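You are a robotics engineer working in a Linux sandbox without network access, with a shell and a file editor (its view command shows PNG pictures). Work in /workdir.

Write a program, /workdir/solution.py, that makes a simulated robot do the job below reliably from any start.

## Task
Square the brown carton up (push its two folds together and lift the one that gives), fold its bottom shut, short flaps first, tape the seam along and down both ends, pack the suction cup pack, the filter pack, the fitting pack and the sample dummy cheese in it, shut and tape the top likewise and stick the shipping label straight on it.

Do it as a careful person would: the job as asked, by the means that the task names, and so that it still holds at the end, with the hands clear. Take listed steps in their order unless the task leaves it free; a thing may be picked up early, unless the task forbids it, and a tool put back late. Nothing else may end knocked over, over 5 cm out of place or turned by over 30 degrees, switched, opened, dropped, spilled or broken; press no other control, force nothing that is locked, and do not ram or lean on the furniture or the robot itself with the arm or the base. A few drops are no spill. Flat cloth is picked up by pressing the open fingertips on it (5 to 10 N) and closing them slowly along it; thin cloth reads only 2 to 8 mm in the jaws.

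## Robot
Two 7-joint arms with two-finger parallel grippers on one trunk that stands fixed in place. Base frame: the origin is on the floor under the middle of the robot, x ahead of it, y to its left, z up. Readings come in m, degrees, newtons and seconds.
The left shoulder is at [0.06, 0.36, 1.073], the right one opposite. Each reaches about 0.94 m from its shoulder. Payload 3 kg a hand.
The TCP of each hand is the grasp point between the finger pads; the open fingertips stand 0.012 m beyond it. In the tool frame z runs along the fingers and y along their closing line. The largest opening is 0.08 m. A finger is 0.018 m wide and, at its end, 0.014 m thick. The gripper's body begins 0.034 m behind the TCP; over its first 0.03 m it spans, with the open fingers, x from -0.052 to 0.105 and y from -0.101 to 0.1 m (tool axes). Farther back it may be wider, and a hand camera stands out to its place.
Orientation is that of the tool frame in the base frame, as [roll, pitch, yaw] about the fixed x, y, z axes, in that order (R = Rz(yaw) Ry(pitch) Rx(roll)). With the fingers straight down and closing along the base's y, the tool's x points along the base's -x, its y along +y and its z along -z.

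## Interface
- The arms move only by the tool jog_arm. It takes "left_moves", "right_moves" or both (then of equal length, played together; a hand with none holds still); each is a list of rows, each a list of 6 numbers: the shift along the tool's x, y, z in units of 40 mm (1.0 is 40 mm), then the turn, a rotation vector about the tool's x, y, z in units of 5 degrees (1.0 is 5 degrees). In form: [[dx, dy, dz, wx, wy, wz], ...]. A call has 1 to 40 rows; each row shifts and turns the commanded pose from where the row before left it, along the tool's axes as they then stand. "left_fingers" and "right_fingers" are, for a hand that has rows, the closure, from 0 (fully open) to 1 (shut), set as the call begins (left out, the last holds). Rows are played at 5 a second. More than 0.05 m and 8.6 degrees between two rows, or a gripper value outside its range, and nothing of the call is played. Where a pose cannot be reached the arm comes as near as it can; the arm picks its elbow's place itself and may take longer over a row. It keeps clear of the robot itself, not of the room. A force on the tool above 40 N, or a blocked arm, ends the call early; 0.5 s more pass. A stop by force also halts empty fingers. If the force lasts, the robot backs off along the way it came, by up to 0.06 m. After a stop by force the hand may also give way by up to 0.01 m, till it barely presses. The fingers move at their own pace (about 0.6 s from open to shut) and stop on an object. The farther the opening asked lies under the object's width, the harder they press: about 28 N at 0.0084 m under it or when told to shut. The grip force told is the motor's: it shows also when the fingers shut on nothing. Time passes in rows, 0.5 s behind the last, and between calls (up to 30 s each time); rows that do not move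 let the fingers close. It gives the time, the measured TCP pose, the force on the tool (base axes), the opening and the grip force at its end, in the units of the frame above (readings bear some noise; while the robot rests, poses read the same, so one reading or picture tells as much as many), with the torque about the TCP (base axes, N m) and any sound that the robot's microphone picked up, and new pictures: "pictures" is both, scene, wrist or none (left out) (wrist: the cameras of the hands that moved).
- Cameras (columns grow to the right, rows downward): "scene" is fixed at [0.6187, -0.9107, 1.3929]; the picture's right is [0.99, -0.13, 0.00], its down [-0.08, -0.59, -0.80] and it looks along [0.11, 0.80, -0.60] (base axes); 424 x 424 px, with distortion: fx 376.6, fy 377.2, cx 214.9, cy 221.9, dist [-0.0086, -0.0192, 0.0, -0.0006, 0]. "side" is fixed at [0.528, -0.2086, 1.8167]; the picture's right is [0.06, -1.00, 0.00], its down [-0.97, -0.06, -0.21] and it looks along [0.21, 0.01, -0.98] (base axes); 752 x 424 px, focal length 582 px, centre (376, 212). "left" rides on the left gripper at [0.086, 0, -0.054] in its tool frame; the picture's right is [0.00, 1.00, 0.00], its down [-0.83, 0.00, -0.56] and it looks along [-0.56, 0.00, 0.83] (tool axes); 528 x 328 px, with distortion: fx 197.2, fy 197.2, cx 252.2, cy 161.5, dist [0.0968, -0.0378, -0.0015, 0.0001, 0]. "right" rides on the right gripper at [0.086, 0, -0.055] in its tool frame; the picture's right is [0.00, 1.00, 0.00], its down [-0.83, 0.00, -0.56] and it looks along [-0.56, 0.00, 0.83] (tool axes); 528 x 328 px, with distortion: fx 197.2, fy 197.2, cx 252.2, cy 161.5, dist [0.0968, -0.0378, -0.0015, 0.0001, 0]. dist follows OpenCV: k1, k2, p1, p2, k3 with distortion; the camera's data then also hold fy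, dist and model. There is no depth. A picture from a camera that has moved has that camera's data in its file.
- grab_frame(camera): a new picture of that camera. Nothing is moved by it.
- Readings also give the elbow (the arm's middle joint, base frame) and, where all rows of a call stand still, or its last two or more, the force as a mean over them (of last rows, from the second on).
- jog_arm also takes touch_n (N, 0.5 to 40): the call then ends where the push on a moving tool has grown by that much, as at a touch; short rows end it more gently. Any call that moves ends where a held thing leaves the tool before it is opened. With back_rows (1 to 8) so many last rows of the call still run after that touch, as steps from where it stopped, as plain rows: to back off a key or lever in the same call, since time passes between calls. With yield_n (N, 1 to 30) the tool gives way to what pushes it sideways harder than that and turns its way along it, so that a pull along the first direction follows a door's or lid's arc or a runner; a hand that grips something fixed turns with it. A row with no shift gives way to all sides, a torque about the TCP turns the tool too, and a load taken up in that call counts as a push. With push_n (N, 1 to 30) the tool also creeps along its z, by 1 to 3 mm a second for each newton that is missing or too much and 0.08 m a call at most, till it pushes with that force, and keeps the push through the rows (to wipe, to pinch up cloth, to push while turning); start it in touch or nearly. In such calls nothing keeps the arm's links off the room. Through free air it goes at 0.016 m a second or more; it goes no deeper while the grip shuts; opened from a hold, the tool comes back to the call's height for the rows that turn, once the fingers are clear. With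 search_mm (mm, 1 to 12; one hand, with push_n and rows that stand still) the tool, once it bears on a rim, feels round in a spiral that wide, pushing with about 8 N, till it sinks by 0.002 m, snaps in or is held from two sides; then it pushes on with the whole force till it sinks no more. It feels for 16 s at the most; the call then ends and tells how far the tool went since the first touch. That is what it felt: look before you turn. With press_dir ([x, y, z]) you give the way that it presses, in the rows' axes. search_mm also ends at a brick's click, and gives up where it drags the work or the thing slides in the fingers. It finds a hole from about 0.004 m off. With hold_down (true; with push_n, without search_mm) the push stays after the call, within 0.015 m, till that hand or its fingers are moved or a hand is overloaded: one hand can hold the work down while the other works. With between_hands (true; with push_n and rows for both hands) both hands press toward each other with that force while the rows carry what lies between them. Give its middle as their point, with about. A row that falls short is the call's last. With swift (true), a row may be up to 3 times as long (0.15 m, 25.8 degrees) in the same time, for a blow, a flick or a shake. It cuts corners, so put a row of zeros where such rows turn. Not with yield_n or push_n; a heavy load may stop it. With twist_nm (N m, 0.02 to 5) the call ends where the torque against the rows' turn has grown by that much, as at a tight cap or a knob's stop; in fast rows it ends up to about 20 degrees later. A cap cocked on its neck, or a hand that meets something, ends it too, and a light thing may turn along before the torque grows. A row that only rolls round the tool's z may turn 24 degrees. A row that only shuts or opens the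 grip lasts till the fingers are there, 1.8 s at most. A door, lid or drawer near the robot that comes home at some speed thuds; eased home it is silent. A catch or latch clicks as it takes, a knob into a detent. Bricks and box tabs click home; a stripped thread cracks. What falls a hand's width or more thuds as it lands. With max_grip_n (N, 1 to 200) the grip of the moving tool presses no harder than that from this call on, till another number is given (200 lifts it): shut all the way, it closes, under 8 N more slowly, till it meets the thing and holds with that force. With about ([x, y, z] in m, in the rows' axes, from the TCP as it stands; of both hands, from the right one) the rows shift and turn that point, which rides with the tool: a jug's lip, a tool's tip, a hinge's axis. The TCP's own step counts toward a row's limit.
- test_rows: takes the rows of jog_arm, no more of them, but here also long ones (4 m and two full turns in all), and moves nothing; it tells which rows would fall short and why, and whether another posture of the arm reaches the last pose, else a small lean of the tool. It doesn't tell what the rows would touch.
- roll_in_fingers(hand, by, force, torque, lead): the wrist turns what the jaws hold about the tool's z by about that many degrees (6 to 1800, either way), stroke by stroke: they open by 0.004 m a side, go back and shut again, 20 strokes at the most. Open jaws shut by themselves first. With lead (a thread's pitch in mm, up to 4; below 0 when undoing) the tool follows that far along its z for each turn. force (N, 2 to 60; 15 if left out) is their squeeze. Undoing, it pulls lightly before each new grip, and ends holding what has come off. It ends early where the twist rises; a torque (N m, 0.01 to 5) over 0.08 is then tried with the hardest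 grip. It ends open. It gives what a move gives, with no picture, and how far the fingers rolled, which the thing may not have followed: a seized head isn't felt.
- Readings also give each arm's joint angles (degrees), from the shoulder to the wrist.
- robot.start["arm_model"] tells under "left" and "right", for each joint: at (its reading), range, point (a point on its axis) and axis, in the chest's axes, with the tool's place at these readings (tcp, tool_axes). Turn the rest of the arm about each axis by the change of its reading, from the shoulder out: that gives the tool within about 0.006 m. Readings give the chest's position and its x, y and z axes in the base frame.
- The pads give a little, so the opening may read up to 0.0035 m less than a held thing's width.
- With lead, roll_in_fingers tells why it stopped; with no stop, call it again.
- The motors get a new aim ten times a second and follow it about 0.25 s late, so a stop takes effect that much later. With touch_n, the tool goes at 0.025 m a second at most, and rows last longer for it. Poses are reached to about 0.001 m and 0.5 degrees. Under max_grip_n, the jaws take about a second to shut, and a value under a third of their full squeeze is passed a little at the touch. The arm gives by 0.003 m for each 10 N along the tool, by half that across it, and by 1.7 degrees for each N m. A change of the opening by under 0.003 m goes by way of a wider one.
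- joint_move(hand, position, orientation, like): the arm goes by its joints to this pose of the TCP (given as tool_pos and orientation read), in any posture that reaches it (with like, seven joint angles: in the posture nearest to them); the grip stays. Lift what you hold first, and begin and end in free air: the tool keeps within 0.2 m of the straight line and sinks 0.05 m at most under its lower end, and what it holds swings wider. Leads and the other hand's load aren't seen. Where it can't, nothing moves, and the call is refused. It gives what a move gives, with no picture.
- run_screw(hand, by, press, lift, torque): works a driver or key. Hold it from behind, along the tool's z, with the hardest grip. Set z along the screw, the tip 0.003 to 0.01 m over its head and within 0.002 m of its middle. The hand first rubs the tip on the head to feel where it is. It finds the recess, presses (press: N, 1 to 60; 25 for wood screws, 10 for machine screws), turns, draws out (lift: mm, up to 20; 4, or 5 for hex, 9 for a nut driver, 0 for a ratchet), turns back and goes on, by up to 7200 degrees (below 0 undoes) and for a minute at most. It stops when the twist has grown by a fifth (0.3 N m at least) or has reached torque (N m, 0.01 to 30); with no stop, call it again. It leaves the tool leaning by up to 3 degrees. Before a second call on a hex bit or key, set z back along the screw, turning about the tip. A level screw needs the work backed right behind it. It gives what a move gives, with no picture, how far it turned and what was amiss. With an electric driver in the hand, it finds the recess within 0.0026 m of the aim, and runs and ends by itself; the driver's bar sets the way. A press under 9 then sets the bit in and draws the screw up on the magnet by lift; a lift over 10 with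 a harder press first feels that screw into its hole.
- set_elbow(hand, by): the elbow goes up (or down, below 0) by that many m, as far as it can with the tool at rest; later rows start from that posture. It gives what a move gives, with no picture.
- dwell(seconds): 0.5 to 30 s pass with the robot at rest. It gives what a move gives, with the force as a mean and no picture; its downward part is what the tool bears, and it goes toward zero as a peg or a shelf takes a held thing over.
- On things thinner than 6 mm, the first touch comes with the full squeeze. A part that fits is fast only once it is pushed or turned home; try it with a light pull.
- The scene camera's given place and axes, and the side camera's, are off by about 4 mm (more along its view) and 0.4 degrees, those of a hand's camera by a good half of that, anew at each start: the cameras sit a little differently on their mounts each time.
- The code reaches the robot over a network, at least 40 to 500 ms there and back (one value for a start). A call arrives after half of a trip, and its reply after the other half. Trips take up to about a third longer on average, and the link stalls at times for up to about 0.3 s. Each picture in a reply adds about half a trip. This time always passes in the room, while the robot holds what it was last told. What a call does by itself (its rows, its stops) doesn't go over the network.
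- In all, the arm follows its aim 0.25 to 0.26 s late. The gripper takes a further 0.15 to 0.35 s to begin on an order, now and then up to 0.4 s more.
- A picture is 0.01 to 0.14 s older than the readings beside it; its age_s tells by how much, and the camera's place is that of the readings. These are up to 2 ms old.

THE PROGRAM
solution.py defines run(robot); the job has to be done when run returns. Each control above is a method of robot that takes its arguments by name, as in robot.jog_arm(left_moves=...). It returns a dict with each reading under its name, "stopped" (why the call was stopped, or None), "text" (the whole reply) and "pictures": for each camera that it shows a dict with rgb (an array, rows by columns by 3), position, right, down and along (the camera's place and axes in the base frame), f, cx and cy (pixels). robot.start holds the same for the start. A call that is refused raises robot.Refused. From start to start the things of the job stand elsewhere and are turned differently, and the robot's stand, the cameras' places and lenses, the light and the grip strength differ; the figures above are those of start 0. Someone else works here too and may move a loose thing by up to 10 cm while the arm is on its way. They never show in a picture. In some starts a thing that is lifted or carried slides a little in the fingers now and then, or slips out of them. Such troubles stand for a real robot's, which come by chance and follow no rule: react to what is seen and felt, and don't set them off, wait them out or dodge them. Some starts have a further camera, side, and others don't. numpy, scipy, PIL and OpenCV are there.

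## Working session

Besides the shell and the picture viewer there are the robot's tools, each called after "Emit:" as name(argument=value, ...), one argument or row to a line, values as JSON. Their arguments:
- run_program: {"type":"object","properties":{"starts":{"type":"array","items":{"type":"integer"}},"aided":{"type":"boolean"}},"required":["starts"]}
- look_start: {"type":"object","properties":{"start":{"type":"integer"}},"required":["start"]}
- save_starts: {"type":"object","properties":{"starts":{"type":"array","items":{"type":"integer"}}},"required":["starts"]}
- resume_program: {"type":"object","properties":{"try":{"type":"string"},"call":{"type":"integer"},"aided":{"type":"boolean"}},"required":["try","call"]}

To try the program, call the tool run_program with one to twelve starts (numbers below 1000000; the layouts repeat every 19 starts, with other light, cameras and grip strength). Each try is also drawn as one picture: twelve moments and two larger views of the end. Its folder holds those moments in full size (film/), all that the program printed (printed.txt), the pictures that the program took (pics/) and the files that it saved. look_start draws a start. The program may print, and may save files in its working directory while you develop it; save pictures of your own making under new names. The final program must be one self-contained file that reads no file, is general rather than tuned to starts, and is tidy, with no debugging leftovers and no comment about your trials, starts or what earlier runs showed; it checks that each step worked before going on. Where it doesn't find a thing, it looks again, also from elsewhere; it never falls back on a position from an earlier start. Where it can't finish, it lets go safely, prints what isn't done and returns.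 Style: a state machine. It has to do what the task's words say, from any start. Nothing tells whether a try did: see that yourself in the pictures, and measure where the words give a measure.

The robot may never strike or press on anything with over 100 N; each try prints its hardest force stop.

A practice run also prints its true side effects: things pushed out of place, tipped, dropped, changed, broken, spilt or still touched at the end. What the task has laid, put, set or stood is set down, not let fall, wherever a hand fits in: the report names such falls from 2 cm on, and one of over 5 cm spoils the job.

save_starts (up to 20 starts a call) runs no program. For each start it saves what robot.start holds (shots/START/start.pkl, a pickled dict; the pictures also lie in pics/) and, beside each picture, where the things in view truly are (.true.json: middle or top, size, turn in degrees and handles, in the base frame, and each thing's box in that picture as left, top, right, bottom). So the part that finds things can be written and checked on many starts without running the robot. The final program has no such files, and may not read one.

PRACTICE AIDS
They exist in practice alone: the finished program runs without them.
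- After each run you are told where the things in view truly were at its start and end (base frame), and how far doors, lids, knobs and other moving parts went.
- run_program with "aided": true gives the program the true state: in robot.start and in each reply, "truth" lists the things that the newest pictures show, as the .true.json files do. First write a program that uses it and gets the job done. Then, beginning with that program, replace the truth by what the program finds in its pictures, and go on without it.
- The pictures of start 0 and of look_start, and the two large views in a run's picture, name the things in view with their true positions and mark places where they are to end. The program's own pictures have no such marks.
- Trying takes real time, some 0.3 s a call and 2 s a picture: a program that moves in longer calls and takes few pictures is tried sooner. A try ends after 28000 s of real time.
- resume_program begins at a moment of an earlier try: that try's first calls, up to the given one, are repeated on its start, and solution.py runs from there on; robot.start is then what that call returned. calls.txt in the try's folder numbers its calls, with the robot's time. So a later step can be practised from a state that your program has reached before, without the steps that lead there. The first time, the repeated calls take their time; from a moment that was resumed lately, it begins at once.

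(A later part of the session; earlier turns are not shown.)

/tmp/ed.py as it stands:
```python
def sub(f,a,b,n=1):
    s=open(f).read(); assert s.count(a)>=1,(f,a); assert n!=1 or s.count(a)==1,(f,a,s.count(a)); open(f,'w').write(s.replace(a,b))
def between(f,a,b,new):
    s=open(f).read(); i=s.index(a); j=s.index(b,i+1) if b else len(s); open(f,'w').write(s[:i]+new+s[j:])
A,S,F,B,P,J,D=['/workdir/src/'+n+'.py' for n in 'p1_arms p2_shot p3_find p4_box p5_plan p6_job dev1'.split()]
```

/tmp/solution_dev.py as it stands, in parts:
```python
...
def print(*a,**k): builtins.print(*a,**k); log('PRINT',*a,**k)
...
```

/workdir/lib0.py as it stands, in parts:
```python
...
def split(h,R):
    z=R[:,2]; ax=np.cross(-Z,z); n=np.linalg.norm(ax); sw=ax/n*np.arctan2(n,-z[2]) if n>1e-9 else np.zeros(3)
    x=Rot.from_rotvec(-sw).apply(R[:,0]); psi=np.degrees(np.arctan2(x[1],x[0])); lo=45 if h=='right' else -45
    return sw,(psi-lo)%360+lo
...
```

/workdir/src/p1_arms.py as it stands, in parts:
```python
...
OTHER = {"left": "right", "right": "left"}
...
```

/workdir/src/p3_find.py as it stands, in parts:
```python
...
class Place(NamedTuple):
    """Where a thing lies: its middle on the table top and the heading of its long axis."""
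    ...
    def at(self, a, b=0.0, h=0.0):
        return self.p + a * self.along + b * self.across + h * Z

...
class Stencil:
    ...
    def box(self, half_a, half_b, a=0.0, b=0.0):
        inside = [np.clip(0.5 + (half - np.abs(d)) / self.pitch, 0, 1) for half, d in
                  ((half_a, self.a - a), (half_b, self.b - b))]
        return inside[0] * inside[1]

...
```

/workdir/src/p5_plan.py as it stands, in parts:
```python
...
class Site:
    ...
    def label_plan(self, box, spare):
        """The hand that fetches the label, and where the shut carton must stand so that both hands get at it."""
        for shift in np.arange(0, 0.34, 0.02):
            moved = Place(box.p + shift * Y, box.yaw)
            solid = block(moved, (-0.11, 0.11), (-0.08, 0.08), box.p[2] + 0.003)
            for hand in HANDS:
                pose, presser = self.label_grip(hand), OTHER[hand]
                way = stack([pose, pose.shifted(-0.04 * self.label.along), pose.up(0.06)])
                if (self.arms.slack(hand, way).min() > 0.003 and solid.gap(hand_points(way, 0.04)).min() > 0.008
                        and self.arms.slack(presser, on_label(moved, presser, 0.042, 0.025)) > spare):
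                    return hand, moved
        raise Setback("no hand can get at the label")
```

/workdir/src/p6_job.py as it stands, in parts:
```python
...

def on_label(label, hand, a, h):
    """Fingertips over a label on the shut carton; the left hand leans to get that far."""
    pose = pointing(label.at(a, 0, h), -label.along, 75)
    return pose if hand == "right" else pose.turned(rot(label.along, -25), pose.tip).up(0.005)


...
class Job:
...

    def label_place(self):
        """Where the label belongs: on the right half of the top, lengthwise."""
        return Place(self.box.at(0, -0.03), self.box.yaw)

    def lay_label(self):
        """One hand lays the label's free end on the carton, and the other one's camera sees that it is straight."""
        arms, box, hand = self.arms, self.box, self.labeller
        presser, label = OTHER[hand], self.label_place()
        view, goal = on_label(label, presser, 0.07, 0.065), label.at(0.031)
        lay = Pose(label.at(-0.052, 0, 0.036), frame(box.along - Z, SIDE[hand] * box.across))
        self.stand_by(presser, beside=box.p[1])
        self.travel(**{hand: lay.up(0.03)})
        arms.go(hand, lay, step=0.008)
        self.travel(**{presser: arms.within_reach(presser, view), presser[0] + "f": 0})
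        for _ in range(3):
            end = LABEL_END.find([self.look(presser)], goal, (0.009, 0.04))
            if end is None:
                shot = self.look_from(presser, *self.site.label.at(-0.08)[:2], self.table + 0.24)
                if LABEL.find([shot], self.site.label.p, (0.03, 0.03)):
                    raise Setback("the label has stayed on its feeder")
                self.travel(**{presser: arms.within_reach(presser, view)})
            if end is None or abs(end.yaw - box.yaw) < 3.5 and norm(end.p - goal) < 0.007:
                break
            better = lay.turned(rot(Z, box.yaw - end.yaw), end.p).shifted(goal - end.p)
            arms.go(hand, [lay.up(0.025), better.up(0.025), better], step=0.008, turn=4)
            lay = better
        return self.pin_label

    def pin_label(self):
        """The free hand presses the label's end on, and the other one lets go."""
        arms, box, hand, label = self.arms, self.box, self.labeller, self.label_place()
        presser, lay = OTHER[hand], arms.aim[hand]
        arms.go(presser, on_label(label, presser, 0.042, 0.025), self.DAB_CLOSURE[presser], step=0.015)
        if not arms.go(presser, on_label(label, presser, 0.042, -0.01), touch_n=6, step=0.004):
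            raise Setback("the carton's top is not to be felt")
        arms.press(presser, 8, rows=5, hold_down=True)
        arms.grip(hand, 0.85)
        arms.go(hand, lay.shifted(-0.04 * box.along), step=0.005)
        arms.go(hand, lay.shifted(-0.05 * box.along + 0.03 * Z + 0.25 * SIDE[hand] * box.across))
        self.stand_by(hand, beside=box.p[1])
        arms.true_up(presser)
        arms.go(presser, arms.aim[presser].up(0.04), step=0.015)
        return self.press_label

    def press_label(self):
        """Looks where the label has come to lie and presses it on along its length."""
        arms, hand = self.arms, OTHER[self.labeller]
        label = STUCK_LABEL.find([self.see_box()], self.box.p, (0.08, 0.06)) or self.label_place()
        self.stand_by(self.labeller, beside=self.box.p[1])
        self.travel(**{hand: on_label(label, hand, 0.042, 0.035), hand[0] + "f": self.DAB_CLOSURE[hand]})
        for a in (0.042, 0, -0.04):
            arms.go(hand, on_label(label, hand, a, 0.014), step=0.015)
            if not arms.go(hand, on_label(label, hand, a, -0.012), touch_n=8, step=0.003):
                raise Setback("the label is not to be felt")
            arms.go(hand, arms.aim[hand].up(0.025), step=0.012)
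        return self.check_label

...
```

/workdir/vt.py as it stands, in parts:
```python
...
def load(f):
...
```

```bash
cd /workdir && cat /tmp/gd.py; cat /tmp/gt.py; cat /tmp/gtest.py; cat /tmp/fg.py; cat /tmp/lint.py; cat build.py
```

```text
# ---- gun drop injection (practice only)
import os
_K=int(os.getcwd().split('start')[-1]); _rng=np.random.default_rng(_K)
_WHEN=[('aim_gun',0,.55),('aim_gun',0,.7),('aim_gun',0,.85),('aim_gun',0,1),('tape_far_half',-1,.7),('aim_gun',0,.45),
       ('return_gun',0,.2),('return_gun',0,.45),('tape_near_half',0,1),('aim_gun',0,.63),('aim_gun',0,.35),('tape_far_half',-1,1)][(_K+3)%12]
_done=[False]; _get=Spy.__getattr__
def _inject(s,name):
    f=_get(s,name)
    if name!='jog_arm': return f
    def call(**k):
        who=[x for x in traceback.extract_stack()[:-1] if x.name not in ('move','go','grip','press')][-1]
        hit=getattr(s,'state',None)==_WHEN[0] and 'right_moves' in k and not _done[0]
        if hit and _WHEN[1]==-1: hit=who.name=='tape_far_half' and len(k['right_moves'])>6
        if not hit: return f(**k)
        _done[0]=True; rows=k['right_moves']; n=max(1,round(len(rows)*_WHEN[2])); log('DROP',_WHEN,n,len(rows))
        f(right_moves=rows[:n]); z=[[0]*6]
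        f(right_moves=z*5,right_fingers=.62); f(right_moves=z*3,right_fingers=.4); o=dict(f(right_moves=z*5,right_fingers=1))
        o['stopped']='the held thing left the tool (injected)'; return o
    return call
Spy.__getattr__=_inject
import os,sys
os.chdir('/tmp')
src=''.join(open(f'/workdir/src/{f}.py').read() for f in ('p1_arms','p2_shot','p3_find','p4_box','p5_plan','p6_job','dev0'))
exec(src)
import zlib,glob
d1=open('/workdir/src/dev1.py').read(); exec(d1[d1.index('def dec'):d1.index('def run')])
class R: start=pickle.load(open('/workdir/shots/0/start.pkl','rb'))
def job_at(f):
    n,call,d,aim=pickle.loads(zlib.decompress(open(f,'rb').read())); job=Job(R); job.__dict__.update({k:dec(v,job) for k,v in d.items()}); return job
import time
F=pickle.load(open('/tmp/fsets.pkl','rb')); M=GunModel(); ims=[]; res={}
def corners(box): return [box.at(*k) for k in product((-0.112, 0.112), (-0.082, 0.082), (0.006, .74 - box.p[2]))]
for k,sets in F.items():
    S=[load(f) for f in sets[0][:5]]; box=Place(*S[0].extra['box'])
    for s in S: s.hide(corners(box))
    t0=time.time(); P=M.find(S,np.array([.78,-.35,.74]),(.26,.42)); dt=time.time()-t0
    t=[s.truth['blue tape gun'] for s in S if 'blue tape gun' in s.truth]; h=P.p+P.R@M.HANDLE; res[k]=(tuple(P),tuple(box))
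    print(k,len(S),'%.1fs'%dt,M.all,'roll',P.p,'handle',h,'yaw %.0f tilt %.0f'%(azimuth(P.R[:,0]),np.degrees(np.arccos(P.R[2,2]))), t and ('| err',h-t[0]['handles'][0],t[0]['yaw'],t[0]['tilt']))
    s=max(S,key=lambda s:s.sample(s.seen,(P.p+M.points@P.R.T)[None]).sum()-50*norm(s.eye-P.p)); im=np.ascontiguousarray(s.colour.clip(0,255).astype(np.uint8))
    for uv,kd in zip(s.pixels(P.p+M.points@P.R.T),M.kinds.argmax(1)): cv2.circle(im,tuple(int(x) for x in uv),1,[(255,0,0),(0,255,255),(255,255,255)][kd],-1)
    c=np.clip(s.pixels(P.p).astype(int),(130,100),(398,228)); im=np.ascontiguousarray(im[c[1]-100:c[1]+100,c[0]-130:c[0]+130][::-1,::-1]); cv2.putText(im,k,(4,16),0,.5,(0,0,0),1); ims.append(im)
pickle.dump(res,open('/tmp/fres.pkl','wb')); save(ims,6)
exec(open('/workdir/vt.py').read())
def fallen_sets(runs=('056','057','058','063')):
    out={}
    for r in runs:
        for d in sorted(glob.glob(f'/workdir/runs/{r}_start*')):
            cur=[]; sets=[]
            for f in sorted(glob.glob(d+'/shot_*right.pkl')):
                if 'see_fallen_gun' in pickle.load(open(f,'rb'))['caller']: cur.append(f)
                elif cur: sets.append(cur); cur=[]
            if cur: sets.append(cur)
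            if sets: out[d[14:].replace('_start','/')]=sets
    return out
import ast,builtins,sys,re
src=open('/workdir/solution.py').read(); t=ast.parse(src)
names=set(dir(builtins))
for n in ast.walk(t):
    if isinstance(n,(ast.FunctionDef,ast.ClassDef)): names.add(n.name)
    if isinstance(n,ast.alias): names.add((n.asname or n.name).split('.')[0])
top={x.id for n in t.body if isinstance(n,ast.Assign) for g in n.targets for x in ast.walk(g) if isinstance(x,ast.Name)}
def check(f,outer):
    loc={a.arg for n in ast.walk(f) if isinstance(n,ast.arguments) for a in n.args+n.kwonlyargs+[x for x in (n.vararg,n.kwarg) if x]}
    loc|={n.id for n in ast.walk(f) if isinstance(n,ast.Name) and isinstance(n.ctx,ast.Store)}|{n.name for n in ast.walk(f) if isinstance(n,ast.ExceptHandler)}
    used={n.id for n in ast.walk(f) if isinstance(n,ast.Name) and isinstance(n.ctx,ast.Load)}
    for u in used-loc-outer: print('undefined',f.name,u)
    for u in loc-used-{'self','_',None}: print('unused',f.name,u)
for n in t.body:
    if isinstance(n,ast.FunctionDef): check(n,names|top)
    if isinstance(n,ast.ClassDef):
        attrs={m.name for m in n.body if isinstance(m,ast.FunctionDef)}|{x.id for m in n.body if isinstance(m,(ast.Assign,ast.AnnAssign)) for x in ast.walk(m) if isinstance(x,ast.Name)}|{x.attr for x in ast.walk(n) if isinstance(x,ast.Attribute) and isinstance(x.ctx,ast.Store)}
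        for m in n.body:
            if isinstance(m,ast.FunctionDef): check(m,names|top)
        for x in ast.walk(n):
            if isinstance(x,ast.Attribute) and isinstance(x.value,ast.Name) and x.value.id=='self' and x.attr not in attrs|{'_replace'}: print('noattr',n.name,x.attr)
for f in re.findall(r'def (\w+)',src):
    if len(re.findall(r'\b'+f+r'\b',src))<2 and f not in('__init__',): print('never used',f)
import sys,re,base64,glob,argparse
ap=argparse.ArgumentParser(); ap.add_argument('--stop',default=''); ap.add_argument('--resume'); ap.add_argument('--first',default=''); ap.add_argument('--truthbox',action='store_true'); ap.add_argument('--final',action='store_true'); ap.add_argument('--extra')
a=ap.parse_args()
s=''.join(open(f).read() for f in sorted(glob.glob('/workdir/src/p[0-9]_*.py')))
if not a.final:
    job=open('/workdir/src/p6_job.py').read()
    states=sorted(set(re.findall(r'(?:return|else|=) self\.(\w+)(?= if|\n)',job))&set(re.findall(r'def (\w+)\(self\):',job))|{'survey'})
    res=base64.b64encode(open(glob.glob(a.resume)[0],'rb').read()).decode() if a.resume else None
    s+=open('/workdir/src/dev0.py').read()+f"STATES={states!r}\nSTOP={a.stop.split(',')!r}\nFIRST={a.first!r}\nAIDED_BOX={a.truthbox}\nRESUME={res!r}\n"+open('/workdir/src/dev1.py').read()
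    if a.extra: s+=open(a.extra).read()
    if a.resume: print('resume',glob.glob(a.resume)[0])
open('/workdir/solution.py','w').write(s); compile(s,'solution.py','exec'); print(len(s.splitlines()),'lines')
```

```bash
cd /workdir && python3 - <<'E'
exec(open('/tmp/ed.py').read())
sub(J,'''def on_label(label, hand, a, h):''','''def label_place(box):
    """Where the label belongs: on the right half of the top, lengthwise."""
    return Place(box.at(0, -0.03), box.yaw)


def on_label(label, hand, a, h):''')
sub(J,'''    def label_place(self):
        """Where the label belongs: on the right half of the top, lengthwise."""
        return Place(self.box.at(0, -0.03), self.box.yaw)

''','')
sub(J,"presser, label = OTHER[hand], self.label_place()","presser, label = OTHER[hand], label_place(box)")
sub(J,"arms, box, hand, label = self.arms, self.box, self.labeller, self.label_place()","arms, box, hand, label = self.arms, self.box, self.labeller, label_place(self.box)")
sub(J,"or self.label_place()","or label_place(self.box)")
sub(P,"on_label(moved, presser, 0.042, 0.025)","on_label(label_place(moved), presser, 0.042, 0.025)")
E
python3 build.py && python3 - < /tmp/lint.py; cat src/dev0.py; cat src/p2_shot.py | sed -n 1,130p
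```

```text
2409 lines
noattr Item find_tumbled
unused glimpsed shot
unused glimpsed points
noattr Cheese upright
noattr Cheese pattern
noattr Pack upright
noattr Pack upright
never used __getattr__

# ======== dev shim
import builtins, pickle, base64, time as _time, traceback
_LOG=open('log.txt','w')
np.set_printoptions(precision=4, suppress=True, linewidth=200)
def log(*a,**k): builtins.print(*a,**k,file=_LOG,flush=True)
def print(*a,**k): builtins.print(*a,**k); log('PRINT',*a,**k)
TRUTH={}
class Spy:
    def __init__(s,r):
        s.r=r; s.start=r.start; s.Refused=r.Refused; s.n=0; s.fresh={}; s.note(r.start); s.pic=0
    def note(s,o):
        t=o.get('truth')
        if t:
            s.fresh={x['name']:x for x in (t['things'] if isinstance(t,dict) else t)}; TRUTH.update(s.fresh)
    def __getattr__(s,name):
        f=getattr(s.r,name)
        def call(**k):
            s.n+=1
            try: o=f(**k)
            except s.r.Refused as e:
                log('#',s.n+BASE,name,'REFUSED',e); raise
            s.note(o)
            if name=='grab_frame':
                p=dict(o['pictures'][k['camera']]); p['truth']=s.fresh if o.get('truth') else {}
                p['rgb']=cv2.imencode('.png',np.ascontiguousarray(p['rgb']))[1]
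                p['caller']=[f.name for f in traceback.extract_stack()[-6:-1]]
                h=k['camera']
                if h in HANDS and getattr(s,'job',None):
                    p['tool']=tuple(s.job.arms.pose(h)); p['extra']={'box':s.job.box and tuple(s.job.box),'state':s.state}
                    if h in s.job.mount: p['mount']=s.job.mount[h]; p['wood']=s.job.wood[h]
                pickle.dump(p,open('shot_%03d_%s.pkl'%(s.n+BASE,k['camera']),'wb'))
                log('#',s.n+BASE,'look',k['camera'],p['caller'][-3:-1]); return o
            if 'time' not in o: return o
            hs=[h for h in HANDS if h+'_moves' in k or k.get('hand')==h] or HANDS
            who=[f for f in traceback.extract_stack()[:-1] if f.name not in ('move','go','grip','press','swing_to','call')][-1]
            out=f"# {s.n+BASE} {who.name}:{who.lineno} t={o['time']:.0f}"
            for h in hs:
                out+=' %s[%.3f %.3f %.3f] F[%.1f %.1f %.1f] w%.4f g%.0f q[%s]'%(h[0].upper(),*o[h+'_tool_pos'],*o[h+'_contact_force'],o[h+'_grip_width'],o[h+'_grasp_force'],' '.join('%.0f'%q for q in o[h+'_joint angles']))
            for l in o['text'].split('\n'):
                if l.startswith('heard') or 'out of reach' in l: out+=' >>'+l[:200]
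            if o['stopped']: out+=' STOP '+('touch' if 'as was asked' in o['stopped'] else o['stopped'][:150])
            log(out); return o
        return call
BASE=0
def angles(arms,cam='scene'):
    arms.robot.fresh={}; arms.robot.grab_frame(camera=cam); new=arms.robot.fresh; c=new.get('brown carton',{})
    log('    truth',c.get('centre'),c.get('yaw'),c.get('tilt'),*sorted(''.join(w[0] for w in k.split()[2:4])+'='+str(round(v['now'])) for k,v in new.items() if 'now' in v))

# ---------------------------------------------------------------- pictures

def level_grid(centre, half, pitch):
    """Points of a level grid, x growing along its rows and y along its columns."""
    xs, ys = (pitch * np.arange(-round(h / pitch), round(h / pitch) + 1) for h in half)
    return np.asarray(centre, float) + xs[None, :, None] * X + ys[:, None, None] * Y


class Shot:
    """A picture from a hand's camera, white-balanced on the wooden table top."""

    WOOD = np.array([200.0, 152.0, 95.0])
    # log(red / green), log(blue / green) and how far they may stray
    TINTS = {"wood": (0.27, -0.45, 0.17), "plain": (0.0, -0.06, 0.25), "green": (-0.55, -0.4, 0.42),
             "blue": (-0.42, 0.42, 0.42), "orange": (0.56, -1.1, 0.42)}

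    # The camera's drawn place and axes in the tool frame, and the outline (right, down; mm) that it would see
    # of an open finger's black pad at PAD_DEPTH.
    PLACE, AXES = np.array([0.0857, 0.0, -0.0546]), np.array([[0, 1, 0], [-0.827, 0, -0.562], [-0.562, 0, 0.827]])
    PAD = np.array([(48.3, 26.9), (37.9, 27.1), (37.4, 29.0), (37.9, 30.9), (36.3, 31.5), (35.8, 34.6), (36.4, 40.2),
                    (39.2, 42.6), (38.4, 44.7), (40.5, 51.0), (49.1, 51.3), (54.8, 40.9), (56.0, 40.7)])
    PAD_DEPTH = 0.095

    def __init__(self, picture, tool, mount=(0.0, 0.0, 0.0)):
        """mount: how far the camera sits from its drawn place, along its own axes."""
        self.mount = np.asarray(mount, float)
        self.eye = tool.p + tool.R @ (self.PLACE + self.mount @ self.AXES)
        self.axes = np.array([picture[k] for k in ("right", "down", "along")], float)
        self.focal = np.array([picture["f"], picture.get("fy", picture["f"])], float)
        self.centre = np.array([picture["cx"], picture["cy"]], float) - 0.5
        self.distortion = list(picture.get("dist", [0.0] * 5))
        self.rgb = np.asarray(picture["rgb"], np.float32)
        self.seen = self._beside_fingers()
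        self.colour = self.rgb
        self._maps = {}

    def _lens(self, local):
        depth = np.maximum(local[..., 2], 1e-3)
        x, y = local[..., 0] / depth, local[..., 1] / depth
        k1, k2, p1, p2, k3 = self.distortion
        r = np.minimum(x * x + y * y, 2.6)
        radial = 1 + k1 * r + k2 * r * r + k3 * r ** 3
        bent = [x * radial + 2 * p1 * x * y + p2 * (r + 2 * x * x), y * radial + p1 * (r + 2 * y * y) + 2 * p2 * x * y]
        return np.stack(bent, -1) * self.focal + self.centre

    def pixels(self, points):
        return self._lens((np.asarray(points, float) - self.eye) @ self.axes.T)

    def _beside_fingers(self):
        """1 where the picture is not hidden by the hand's own open fingers."""
        seen = np.ones(self.rgb.shape[:2], np.float32)
        outlines = [[(0.036, 0.015), (0.058, 0.015), (0.036, -0.012), (0.062, -0.012)],
                    [(0.04, -0.005), (0.06, -0.005), (0.05, -0.05), (0.1, -0.05)]]
        for side in (1, -1):
            for outline in outlines:
                corners = np.array([(x, side * y, z) for x in (-0.012, 0.012) for y, z in outline])
                pixels = self._lens((corners - self.PLACE) @ self.AXES.T - self.mount)
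                cv2.fillConvexPoly(seen, cv2.convexHull(np.round(pixels).astype(np.int32)), 0)
        return seen

    def hide(self, corners):
        """Blanks out the convex thing that has these corners."""
        cv2.fillConvexPoly(self.seen, cv2.convexHull(np.round(self.pixels(corners)).astype(np.int32)), 0)
        self._maps = {}

    def _pad(self, side, mount):
        return self._lens(np.column_stack([self.PAD * (side, 1) / 1000, [self.PAD_DEPTH] * len(self.PAD)]) - mount)

    def find_mount(self, other):
        """Where the camera really sits, from where the open fingers' pads show in this picture and another."""
        def slopes(image):
            image = cv2.GaussianBlur(image.astype(np.float32), (0, 0), 1.0)
            return np.dstack([cv2.Sobel(image, cv2.CV_32F, 1, 0), cv2.Sobel(image, cv2.CV_32F, 0, 1)])

        picture = slopes(np.sqrt(np.maximum(self.rgb, other.rgb).mean(axis=2)))
        mount = np.zeros(3)
        for reach in (24, 5):
            middles = []
            for side in (1, -1):
                outline = self._pad(side, mount)
                corner = np.floor(outline.min(axis=0)).astype(int) - 5
                width, height = np.ceil(outline.max(axis=0)).astype(int) + 6 - corner
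                drawn = np.ones((8 * height, 8 * width), np.float32)
                cv2.fillPoly(drawn, [np.round(8 * (outline - corner) + 3.5).astype(np.int32)], 0)
                window = picture[corner[1] - reach:, corner[0] - reach:][:height + 2 * reach, :width + 2 * reach]
                match = cv2.matchTemplate(window, slopes(cv2.resize(drawn, (width, height), interpolation=cv2.INTER_AREA)),
                                          cv2.TM_CCORR)
                peak = cv2.minMaxLoc(cv2.resize(match, None, fx=8, fy=8, interpolation=cv2.INTER_CUBIC))[3]
                middles.append(outline.mean(axis=0) + (np.array(peak) - 3.5) / 8 - reach)
            mount = least_squares(lambda m: np.ravel([self._pad(side, m).mean(axis=0) - middle for side, middle
                                                      in zip((1, -1), middles)]), mount, x_scale=0.001).x
        return mount

    def sample(self, image, points):
        """The image's values at these points in space (an array of rows by columns by 3); 0 outside."""
        uv = np.clip(self.pixels(points), -9, 9999).astype(np.float32)
        return cv2.remap(image, uv[..., 0], uv[..., 1], cv2.INTER_LINEAR, borderValue=0)

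    def wood(self, table):
        """The colour that this picture gives the table top."""
        points = level_grid((0.74, -0.23, table), (0.16, 0.47), 0.005)
        rgb = self.sample(self.rgb, points)[self.sample(self.seen, points) > 0.99]
        warm = (rgb[:, 0] > 1.05 * rgb[:, 1]) & (rgb[:, 1] > 1.15 * rgb[:, 2]) & (rgb[:, 1] > 50)
        return np.median(rgb[warm], axis=0) if warm.sum() > 200 else self.WOOD

    def balance(self, wood):
        self.colour = self.rgb * (self.WOOD / wood).astype(np.float32)
        return self

    def map(self, name):
        """How much, from 0 to 1, each pixel is of this kind."""
        if name not in self._maps:
            logs = np.log(cv2.GaussianBlur(self.colour, (0, 0), 0.5) + 4)
            grey = logs.mean(axis=2)
            if name in self.TINTS:
                red, blue, spread = self.TINTS[name]
                stray = np.hypot(logs[..., 0] - logs[..., 1] - red, logs[..., 2] - logs[..., 1] - blue)
                kind = np.exp(-(stray / spread) ** 4) * np.clip((grey - np.log(22)) / 0.5, 0, 1)
            elif name == "white":
                kind = self.map("plain") * np.clip((np.exp(grey) - 70) / 90, 0, 1)
            elif name == "black":
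                kind = np.clip((110 - np.exp(logs[..., 0])) / 40, 0, 1) * (1 - self.map("wood"))
            else:
                around = cv2.morphologyEx(grey, cv2.MORPH_CLOSE, np.ones((9, 9), np.uint8))
                on_card = np.clip(3 * cv2.blur(self.map("wood"), (17, 17)) - 1.2, 0, 1)
                kind = np.clip((around - grey - 0.06) / 0.4, 0, 1) * on_card
            self._maps[name] = (kind * self.seen).astype(np.float32)
        return self._maps[name]
```

```bash
cd /workdir && cat src/p1_arms.py; diff src_bak_0610/p6_job.py src/p6_job.py | grep -n "on_label" | head -20
```

```text
"""Squares up a flat carton, shuts and tapes its bottom, packs it, shuts and tapes its top and labels it.

The job is a state machine (class Job). Lengths are in metres, angles in degrees, forces in newtons,
and all places are in the base frame.
"""
import re
from collections import Counter
from copy import copy
from functools import partial
from itertools import product
from typing import NamedTuple

import cv2
import numpy as np
from scipy.optimize import least_squares
from scipy.spatial.transform import Rotation

X, Y, Z = np.eye(3)
HANDS = ("left", "right")
SIDE = {"left": 1, "right": -1}
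OTHER = {"left": "right", "right": "left"}
OPENING = 0.08
TIP = 0.012
LIFT = 0.06


class Setback(Exception):
    """A step did not work out."""


# ---------------------------------------------------------------- geometry

def sin(angle):
    return np.sin(np.radians(angle))


def cos(angle):
    return np.cos(np.radians(angle))


def norm(v):
    return float(np.linalg.norm(v))


def unit(v):
    return np.asarray(v, float) / norm(v)


def rot(axis, angle):
    return Rotation.from_rotvec(unit(axis) * np.radians(angle)).as_matrix()


def heading(angle):
    return np.array([cos(angle), sin(angle), 0.0])


def azimuth(v):
    return np.degrees(np.arctan2(v[..., 1], v[..., 0]))


def wrap(angle, period=360.0):
    return (angle + period / 2) % period - period / 2


def at_height(p, z):
    return np.array([p[0], p[1], z], float)


def frame(z, x_hint):
    """Tool axes with the fingers along z and the camera's side (x) as near to x_hint as can be."""
    z = unit(z)
    x = unit(x_hint - z * (x_hint @ z))
    return np.column_stack([x, np.cross(z, x), z])


class Pose(NamedTuple):
    """A TCP's place and its tool axes (as columns), or a stack of them."""
    p: np.ndarray
    R: np.ndarray

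    def shifted(self, d):
        return Pose(self.p + d, self.R)

    def up(self, h):
        return self.shifted(h * Z)

    def at_height(self, z):
        return Pose(at_height(self.p, z), self.R)

    def turned(self, R, about):
        return Pose(about + R @ (self.p - about), R @ self.R)

    @property
    def tip(self):
        return self.p + TIP * self.R[:, 2]


def stack(poses):
    return Pose(np.array([pose.p for pose in poses]), np.array([pose.R for pose in poses]))


def pointing(tip, way, dip):
    """Fingertips at tip, pointing along the level direction way and dipped, the camera behind or below."""
    z = way * cos(dip) - Z * sin(dip)
    return Pose(tip - TIP * z, frame(z, -way * sin(dip) - Z * cos(dip)))


# ---------------------------------------------------------------- arms

class Arms:
    """Moves the two arms along lists of poses and keeps their newest readings."""

    STRETCH, WRIST_OFFSET, HAND_LENGTH = 0.712, 0.088, 0.21
    ROLL_RANGE = (-209.0, 119.0)

    def __init__(self, robot):
        self.robot = robot
        self.reply = robot.start
        self.heard = []
        chest = np.array(robot.start["chest position"])
        self.shoulder = {h: chest + np.array([0.06, 0.36 * SIDE[h], 0.0]) for h in HANDS}
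        self.aim = {h: self.pose(h) for h in HANDS}

    def pose(self, hand):
        R = Rotation.from_euler("xyz", self.reply[hand + "_orientation"], degrees=True).as_matrix()
        return Pose(np.array(self.reply[hand + "_tool_pos"], float), R)

    def force(self, hand):
        return np.array(self.reply[hand + "_contact_force"], float)

    def width(self, hand):
        return self.reply[hand + "_grip_width"]

    def joints(self, hand):
        return np.array(self.reply[hand + "_joint angles"], float)

    def slack(self, hand, pose):
        """How much farther the arm could stretch in this pose."""
        z = pose.R[..., 2]
        d = pose.p - self.HAND_LENGTH * z - self.shoulder[hand]
        along = np.sum(d * z, axis=-1)
        return self.STRETCH - np.hypot(np.sqrt(np.sum(d * d, axis=-1) - along ** 2) - self.WRIST_OFFSET, along)

    def within_reach(self, hand, pose):
        """The pose, drawn in toward the shoulder if the arm would fall short of it."""
        while self.slack(hand, pose) < 0.006:
            pose = pose.shifted(0.003 * unit(self.shoulder[hand] + 0.2 * pose.R[:, 2] - pose.p))
        return pose

    def _roll(self, hand, pose):
        """About the angle that the arm's last joint takes."""
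        x, z = pose.R[..., 0], pose.R[..., 2]
        spin = azimuth(x + z * x[..., 2:] / (1 - z[..., 2:]))
        middle = np.mean(self.ROLL_RANGE)
        return middle + wrap(SIDE[hand] * (spin - 180 - azimuth(pose.p - self.shoulder[hand])) - middle)

    def roll_margin(self, hand, pose):
        roll = self._roll(hand, pose)
        return np.minimum(roll - self.ROLL_RANGE[0], self.ROLL_RANGE[1] - roll)

    @staticmethod
    def _lean(pose):
        """The rotation vector that takes fingers from straight down to this pose's direction."""
        axis = np.cross(-Z, pose.R[:, 2])
        return unit(axis) * np.arctan2(norm(axis), -pose.R[2, 2]) if norm(axis) > 1e-9 else np.zeros(3)

    def between(self, hand, a, b, f):
        """A pose part of the way from a to b, turning the way round that the wrist allows."""
        p = a.p + (b.p - a.p) * f
        turn = Rotation.from_matrix(a.R.T @ b.R)
        if turn.magnitude() < 0.6:
            return Pose(p, a.R @ Rotation.from_rotvec(turn.as_rotvec() * f).as_matrix())
        roll = (1 - f) * self._roll(hand, a) + f * self._roll(hand, b)
        spin = SIDE[hand] * roll + 180 + azimuth(p - self.shoulder[hand])
        lean = Rotation.from_rotvec((1 - f) * self._lean(a) + f * self._lean(b)).as_matrix()
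        return Pose(p, lean @ frame(-Z, heading(spin)))

    def _rows_needed(self, hand, a, b, step, turn):
        axes = [self.between(hand, a, b, f).R for f in np.linspace(0, 1, 9)]
        angle = 8 * max(np.degrees(Rotation.from_matrix(r.T @ s).magnitude()) for r, s in zip(axes, axes[1:]))
        return max(1, int(np.ceil(max(norm(b.p - a.p) / step, angle / turn) - 0.02)))

    @staticmethod
    def _rows(start, poses):
        rows = []
        for a, b in zip([start] + poses, poses):
            turn = np.degrees(Rotation.from_matrix(a.R.T @ b.R).as_rotvec())
            rows.append([float(v) for v in (*(a.R.T @ (b.p - a.p) / 0.04), *(turn / 5))])
        return rows

    def _take(self, reply):
        self.reply = reply
        for line in reply["text"].splitlines():
            if line.startswith("heard:"):
                self.heard += [sound.strip() for sound in line[6:].split(",")]

    def move(self, left=None, right=None, step=0.035, turn=7.5, lf=None, rf=None, spare=3, **options):
        """Moves through the given poses, both hands in step. True if a touch that was asked for ended it."""
        ways = {h: [w] if isinstance(w, Pose) else list(w) for h, w in zip(HANDS, (left, right)) if w is not None}
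        paths = {h: [self.aim[h]] for h in ways}
        for i in range(max(len(w) for w in ways.values())):
            legs = {h: (paths[h][-1], w[min(i, len(w) - 1)]) for h, w in ways.items()}
            count = max(self._rows_needed(h, *leg, step, turn) for h, leg in legs.items())
            for h, leg in legs.items():
                paths[h] += [self.between(h, *leg, j / count) for j in range(1, count + 1)]
        for hand, closure in zip(HANDS, (lf, rf)):
            if closure is not None:
                options[hand + "_fingers"] = float(closure)
        for first in range(1, len(next(iter(paths.values()))), 40):
            part = {h: path[first:first + 40] for h, path in paths.items()}
            rows = {h + "_moves": self._rows(self.aim[h], poses) for h, poses in part.items()}
            self._take(self.robot.jog_arm(**rows, **options))
            stopped, short = self.reply["stopped"], "out of reach" in self.reply["text"]
            for h, poses in part.items():
                adrift = stopped or short or "push_n" in options or norm(self.force(h)) < 2
                self.aim[h] = self.pose(h) if adrift else poses[-1]
            if stopped and "touch_n" in options and "as was asked" in stopped:
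                return True
            if stopped:
                raise Setback(stopped)
            if short:
                rest = {h: path[first + self._nearly_reached(spare):] for h, path in paths.items()}
                return all(rest.values()) and self.move(**rest, step=step, turn=turn, spare=spare - 1, **options)
        return False

    def _nearly_reached(self, spare):
        """The number of the row that fell short, if it did so by so little that the move can go on."""
        misses = re.findall(r"row (\d+):.*?short by ([\d.]+) m and ([\d.]+) deg", self.reply["text"])
        if not spare or not misses or any(float(shift) > 0.008 or float(turn) > 4 for _, shift, turn in misses):
            raise Setback("a pose was out of reach")
        return max(int(row) for row, _, _ in misses)

    def go(self, hand, way, closure=None, **options):
        return self.move(**{hand: way, hand[0] + "f": closure}, **options)

    def true_up(self, *hands):
        """Lets the next move start from the measured pose, which takes out what the arm was off by."""
        for hand in hands:
            self.aim[hand] = self.pose(hand)

    def grip(self, hand, closure, **options):
        self.go(hand, [self.aim[hand]] * 4, closure, **options)
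        return self.width(hand)

    def press(self, hand, force, rows=8, toward=-Z, to=None, **options):
        """Presses with this force, standing still or moving on to the given poses."""
        way = [float(v) for v in self.aim[hand].R.T @ toward]
        self.go(hand, to or [self.aim[hand]] * rows, push_n=force, press_dir=way, **options)

    def wound(self, hand):
        q = self.joints(hand)
        return q[1] < 0 or abs(q[0]) > 55 or abs(q[2]) > 40 or abs(q[4]) > 100

    def swing_to(self, hand, pose):
        """Goes to a pose by the joints, into the posture with the elbow up and nothing wound."""
        first = -SIDE[hand] * azimuth(pose.p - self.shoulder[hand])
        like = [float(first), 25.0, 0.0, 95.0, 0.0, 55.0, float(self._roll(hand, pose))]
        orientation = Rotation.from_matrix(pose.R).as_euler("xyz", degrees=True)
        self._take(self.robot.joint_move(hand=hand, position=[float(v) for v in pose.p],
                                         orientation=[float(v) for v in orientation], like=like))
        self.aim[hand] = self.pose(hand)
        if self.reply["stopped"]:
            raise Setback(self.reply["stopped"])

    def wait(self, seconds):
        self._take(self.robot.dwell(seconds=seconds))

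2:< def on_label(box, hand, a, h):
12:> def on_label(label, hand, a, h):
166:<         view = on_label(box, presser, 0.07, 0.065)
170:>         view, goal = on_label(label, presser, 0.07, 0.065), label.at(0.031)
189:<         dab = partial(on_label, box, presser)
193:>         arms.go(presser, on_label(label, presser, 0.042, 0.025), self.DAB_CLOSURE[presser], step=0.015)
194:>         if not arms.go(presser, on_label(label, presser, 0.042, -0.01), touch_n=6, step=0.004):
204:>         self.travel(**{hand: on_label(label, hand, 0.042, 0.035), hand[0] + "f": self.DAB_CLOSURE[hand]})
210:>             arms.go(hand, on_label(label, hand, a, 0.014), step=0.015)
211:>             if not arms.go(hand, on_label(label, hand, a, -0.012), touch_n=8, step=0.003):
```

```bash
cd /workdir && grep -n -A4 "^def on_label" src_bak_0610/p6_job.py; sed -n '/def lay_label/,$p' src_bak_0610/p6_job.py | head -70; cat vt.py
```

```text
44:def on_label(box, hand, a, h):
45-    """Fingertips over the label's place on the shut carton; the left hand leans to get that far."""
46-    pose = pointing(box.at(a, LABEL_ASIDE, h), -box.along, 75)
47-    return pose if hand == "right" else pose.turned(rot(box.along, -25), pose.tip).up(0.005)
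48-
    def lay_label(self):
        """One hand lays the label's free end on the carton, and the other one's camera sees that it is straight."""
        arms, box, hand = self.arms, self.box, self.labeller
        presser, goal = OTHER[hand], box.at(0.031, LABEL_ASIDE)
        view = on_label(box, presser, 0.07, 0.065)
        lay = Pose(box.at(-0.052, LABEL_ASIDE, 0.036), frame(box.along - Z, SIDE[hand] * box.across))
        self.stand_by(presser, beside=box.p[1])
        self.travel(**{hand: lay.up(0.03)})
        arms.go(hand, lay, step=0.008)
        self.travel(**{presser: arms.within_reach(presser, view), presser[0] + "f": 0})
        for _ in range(3):
            end = LABEL_END.find([self.look(presser)], goal, (0.04, 0.04))
            if end is None:
                shot = self.look_from(presser, *self.site.label.at(-0.08)[:2], self.table + 0.24)
                if LABEL.find([shot], self.site.label.p, (0.03, 0.03)):
                    raise Setback("the label has stayed on its feeder")
                self.travel(**{presser: arms.within_reach(presser, view)})
            if end is None or abs(end.yaw - box.yaw) < 3.5 and norm(end.p - goal) < 0.007:
                break
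            better = lay.turned(rot(Z, box.yaw - end.yaw), end.p).shifted(goal - end.p)
            arms.go(hand, [lay.up(0.025), better.up(0.025), better], step=0.008, turn=4)
            lay = better
        return self.press_label

    def press_label(self):
        """The free hand presses the label's end on, the other one lets go, and the rest is pressed on."""
        arms, box, hand = self.arms, self.box, self.labeller
        presser, lay = OTHER[hand], arms.aim[hand]
        dab = partial(on_label, box, presser)
        arms.go(presser, dab(0.042, 0.025), 0.6 if hand == "left" else 0.95, step=0.015)
        if not arms.go(presser, dab(0.042, -0.01), touch_n=6, step=0.004):
            raise Setback("the carton's top is not to be felt")
        arms.press(presser, 8, rows=5, hold_down=True)
        arms.grip(hand, 0.85)
        arms.go(hand, lay.shifted(-0.04 * box.along), step=0.005)
        arms.go(hand, lay.shifted(-0.05 * box.along + 0.03 * Z + 0.25 * SIDE[hand] * box.across))
        self.stand_by(hand, beside=box.p[1])
        arms.true_up(presser)
        for a in (0.042, 0, -0.04):
            arms.go(presser, [arms.aim[presser].at_height(box.p[2] + 0.04), dab(a, 0.014)], step=0.015)
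            arms.go(presser, dab(a, -0.01), touch_n=8, step=0.003)
        arms.go(presser, arms.aim[presser].up(0.03), step=0.01)
        return self.check_label

    def check_label(self):
        shot = self.see_box()
        self.stand_by(*HANDS, beside=self.box.p[1])
        label = STUCK_LABEL.find([shot], self.box.p, (0.08, 0.06))
        if not label or abs(label.yaw - self.box.yaw) > 6:
            raise Setback("the label is not to be seen straight on the carton")
        self.done("stick the label on")
        return None


def run(robot):
    Job(robot).run()
import glob,pickle,json,os
for f in ('p1_arms','p2_shot','p3_find','p4_box'):
    if os.path.exists(f'/workdir/src/{f}.py'): exec(open(f'/workdir/src/{f}.py').read())
np.set_printoptions(precision=3, suppress=True, linewidth=200)
def truth(s):
    d={}
    for f in sorted(glob.glob(f'/workdir/shots/{s}/pics/*.true.json')):
        for x in json.load(open(f))['things']: d[x['name']]=x
    return d
def starts(): return sorted(int(x) for x in os.listdir('/workdir/shots'))
def alltruth():
    T={}
    for s in starts(): T.setdefault(s%19,{}).update(truth(s))
    return T
def startshots(s,cal=True):
    D=pickle.load(open(f'/workdir/shots/{s}/start.pkl','rb')); d=D['pictures']; out=[]
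    for h in HANDS:
        tool=Pose(np.array(D[h+'_tool_pos']),Rotation.from_euler('xyz',D[h+'_orientation'],degrees=True).as_matrix())
        S=Shot(d[h],tool); S=Shot(d[h],tool,S.find_mount(S) if cal else (0,0,0)); out.append(S.balance(S.wood(.74)))
    return out
def load(f):
    p=pickle.load(open(f,'rb')); p['rgb']=cv2.imdecode(p['rgb'],1)
    if 'tool' in p: tool=Pose(*p['tool'])
    else:
        R=np.array([p[k] for k in('right','down','along')]).T@Shot.AXES; tool=Pose(np.array(p['position'])-R@Shot.PLACE,R)
    S=Shot(p,tool,p.get('mount',(0,0,0)))
    if 'mount' not in p: S=Shot(p,tool,S.find_mount(S))
    S.truth=p['truth']; S.caller=p['caller']; S.name=f; S.tool=tool; S.extra=p.get('extra')
    return S.balance(p['wood'] if 'wood' in p else S.wood(.74))
def gridpts(c,yaw,hx,hy,res):
    a=heading(yaw); b=np.cross(Z,a); xs=np.arange(-hx,hx+1e-9,res); ys=np.arange(hy,-hy-1e-9,-res)
    return np.array(c)+xs[None,:,None]*a+ys[:,None,None]*b
def save(ims,cols,f='/workdir/v/a.png'):
    h=max(i.shape[0] for i in ims); w=max(i.shape[1] for i in ims); W=np.zeros((h*((len(ims)+cols-1)//cols),w*min(cols,len(ims)),3),np.uint8)
    for k,i in enumerate(ims):
        if i.ndim==2: i=np.dstack([i]*3)
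        W[k//cols*h:k//cols*h+i.shape[0],k%cols*w:k%cols*w+i.shape[1]]=np.clip(i,0,255)
    cv2.imwrite(f,W[:,:,::-1]); print(W.shape)
def truebox(T,rim):
    if 'brown carton' not in T or 'brown carton back wall' not in T: return None
    f,b=T['brown carton'],T['brown carton back wall']; F,B=np.array(f['centre']),np.array(b['centre'])
    yaw=wrap(f['yaw'],180); c=(F+B)/2; sk=None
    for k in('brown carton left wall','brown carton right wall'):
        if k in T: sk=(T[k]['now']-90)*(1 if rim>.88 else -1)
    if sk is None: sk=(90-b['now'])*(1 if rim>.88 else -1)
    if 'brown carton left wall' in T and 'brown carton right wall' in T:
        yaw=wrap(azimuth(np.array(T['brown carton left wall']['centre'])-T['brown carton right wall']['centre']),180)
    return Place(at_height(c,rim),float(yaw)),sk
STAGE={'true_up':'up','turn_over':'up','fold_short_flaps':'spread','pack_top':'spread','fold_short_flaps_top':'spread','check_tape':'taped','check_tape_top':'taped'}
```

```bash
cd /workdir && python3 - <<'E'
import pickle,glob
F=pickle.load(open('/tmp/fsets.pkl','rb'))
for k,s in F.items(): print(k,[len(x) for x in s], s[0][0].split('/')[-1], sorted(glob.glob('/workdir/runs/'+k.replace('/','_start')+'/state_*fetch_gun*'))[:1])
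E
```

```text
056/100 [5, 5, 5, 5, 5, 5] shot_152_right.pkl ['/workdir/runs/056_start100/state_148_fetch_gun.pkl']
056/101 [3, 4, 2, 2, 2, 2, 2, 3, 3, 2] shot_137_right.pkl ['/workdir/runs/056_start101/state_130_fetch_gun.pkl']
056/102 [2, 3, 2, 3, 2, 2, 2, 2, 2, 2, 5, 5, 5, 5] shot_162_right.pkl ['/workdir/runs/056_start102/state_157_fetch_gun.pkl']
056/91 [3, 2, 2, 2] shot_160_right.pkl ['/workdir/runs/056_start91/state_155_fetch_gun.pkl']
056/93 [3, 2, 2, 2, 2] shot_103_right.pkl ['/workdir/runs/056_start93/state_096_fetch_gun.pkl']
056/94 [2, 2, 2] shot_129_right.pkl ['/workdir/runs/056_start94/state_122_fetch_gun.pkl']
056/96 [3, 2, 2, 2, 2, 2, 2, 2, 2, 2, 2, 2, 2, 2] shot_131_right.pkl ['/workdir/runs/056_start96/state_124_fetch_gun.pkl']
056/97 [2, 2, 2, 2, 2, 2, 2, 2, 2, 2, 2, 2, 2, 2] shot_104_right.pkl ['/workdir/runs/056_start97/state_097_fetch_gun.pkl']
056/98 [2, 2, 2, 2] shot_162_right.pkl ['/workdir/runs/056_start98/state_155_fetch_gun.pkl']
056/99 [5, 5, 5, 5, 5, 5, 5] shot_114_right.pkl ['/workdir/runs/056_start99/state_107_fetch_gun.pkl']
057/100 [2, 2, 2, 2] shot_185_right.pkl ['/workdir/runs/057_start100/state_180_fetch_gun.pkl']
057/102 [2, 2, 2, 2] shot_125_right.pkl ['/workdir/runs/057_start102/state_117_fetch_gun.pkl']
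057/91 [3, 2, 2, 2, 2, 2, 2, 2, 2, 2, 2, 2] shot_131_right.pkl ['/workdir/runs/057_start91/state_124_fetch_gun.pkl']
057/93 [3, 2] shot_103_right.pkl ['/workdir/runs/057_start93/state_096_fetch_gun.pkl']
057/94 [3, 2, 2] shot_129_right.pkl ['/workdir/runs/057_start94/state_122_fetch_gun.pkl']
057/95 [2, 2] shot_155_right.pkl ['/workdir/runs/057_start95/state_148_fetch_gun.pkl']
057/96 [2, 2, 2, 2] shot_154_right.pkl ['/workdir/runs/057_start96/state_147_fetch_gun.pkl']
057/97 [4, 4, 4, 4] shot_119_right.pkl ['/workdir/runs/057_start97/state_115_fetch_gun.pkl']
057/98 [2, 2, 2] shot_162_right.pkl ['/workdir/runs/057_start98/state_155_fetch_gun.pkl']
057/99 [3, 2, 2] shot_155_right.pkl ['/workdir/runs/057_start99/state_150_fetch_gun.pkl']
058/103 [2, 2, 2] shot_116_right.pkl ['/workdir/runs/058_start103/state_109_fetch_gun.pkl']
058/114 [5, 5, 5, 5] shot_141_right.pkl ['/workdir/runs/058_start114/state_137_fetch_gun.pkl']
063/119 [3, 3, 3, 3, 3, 3, 3, 3, 3, 3, 3] shot_180_right.pkl ['/workdir/runs/063_start119/state_175_fetch_gun.pkl']
```

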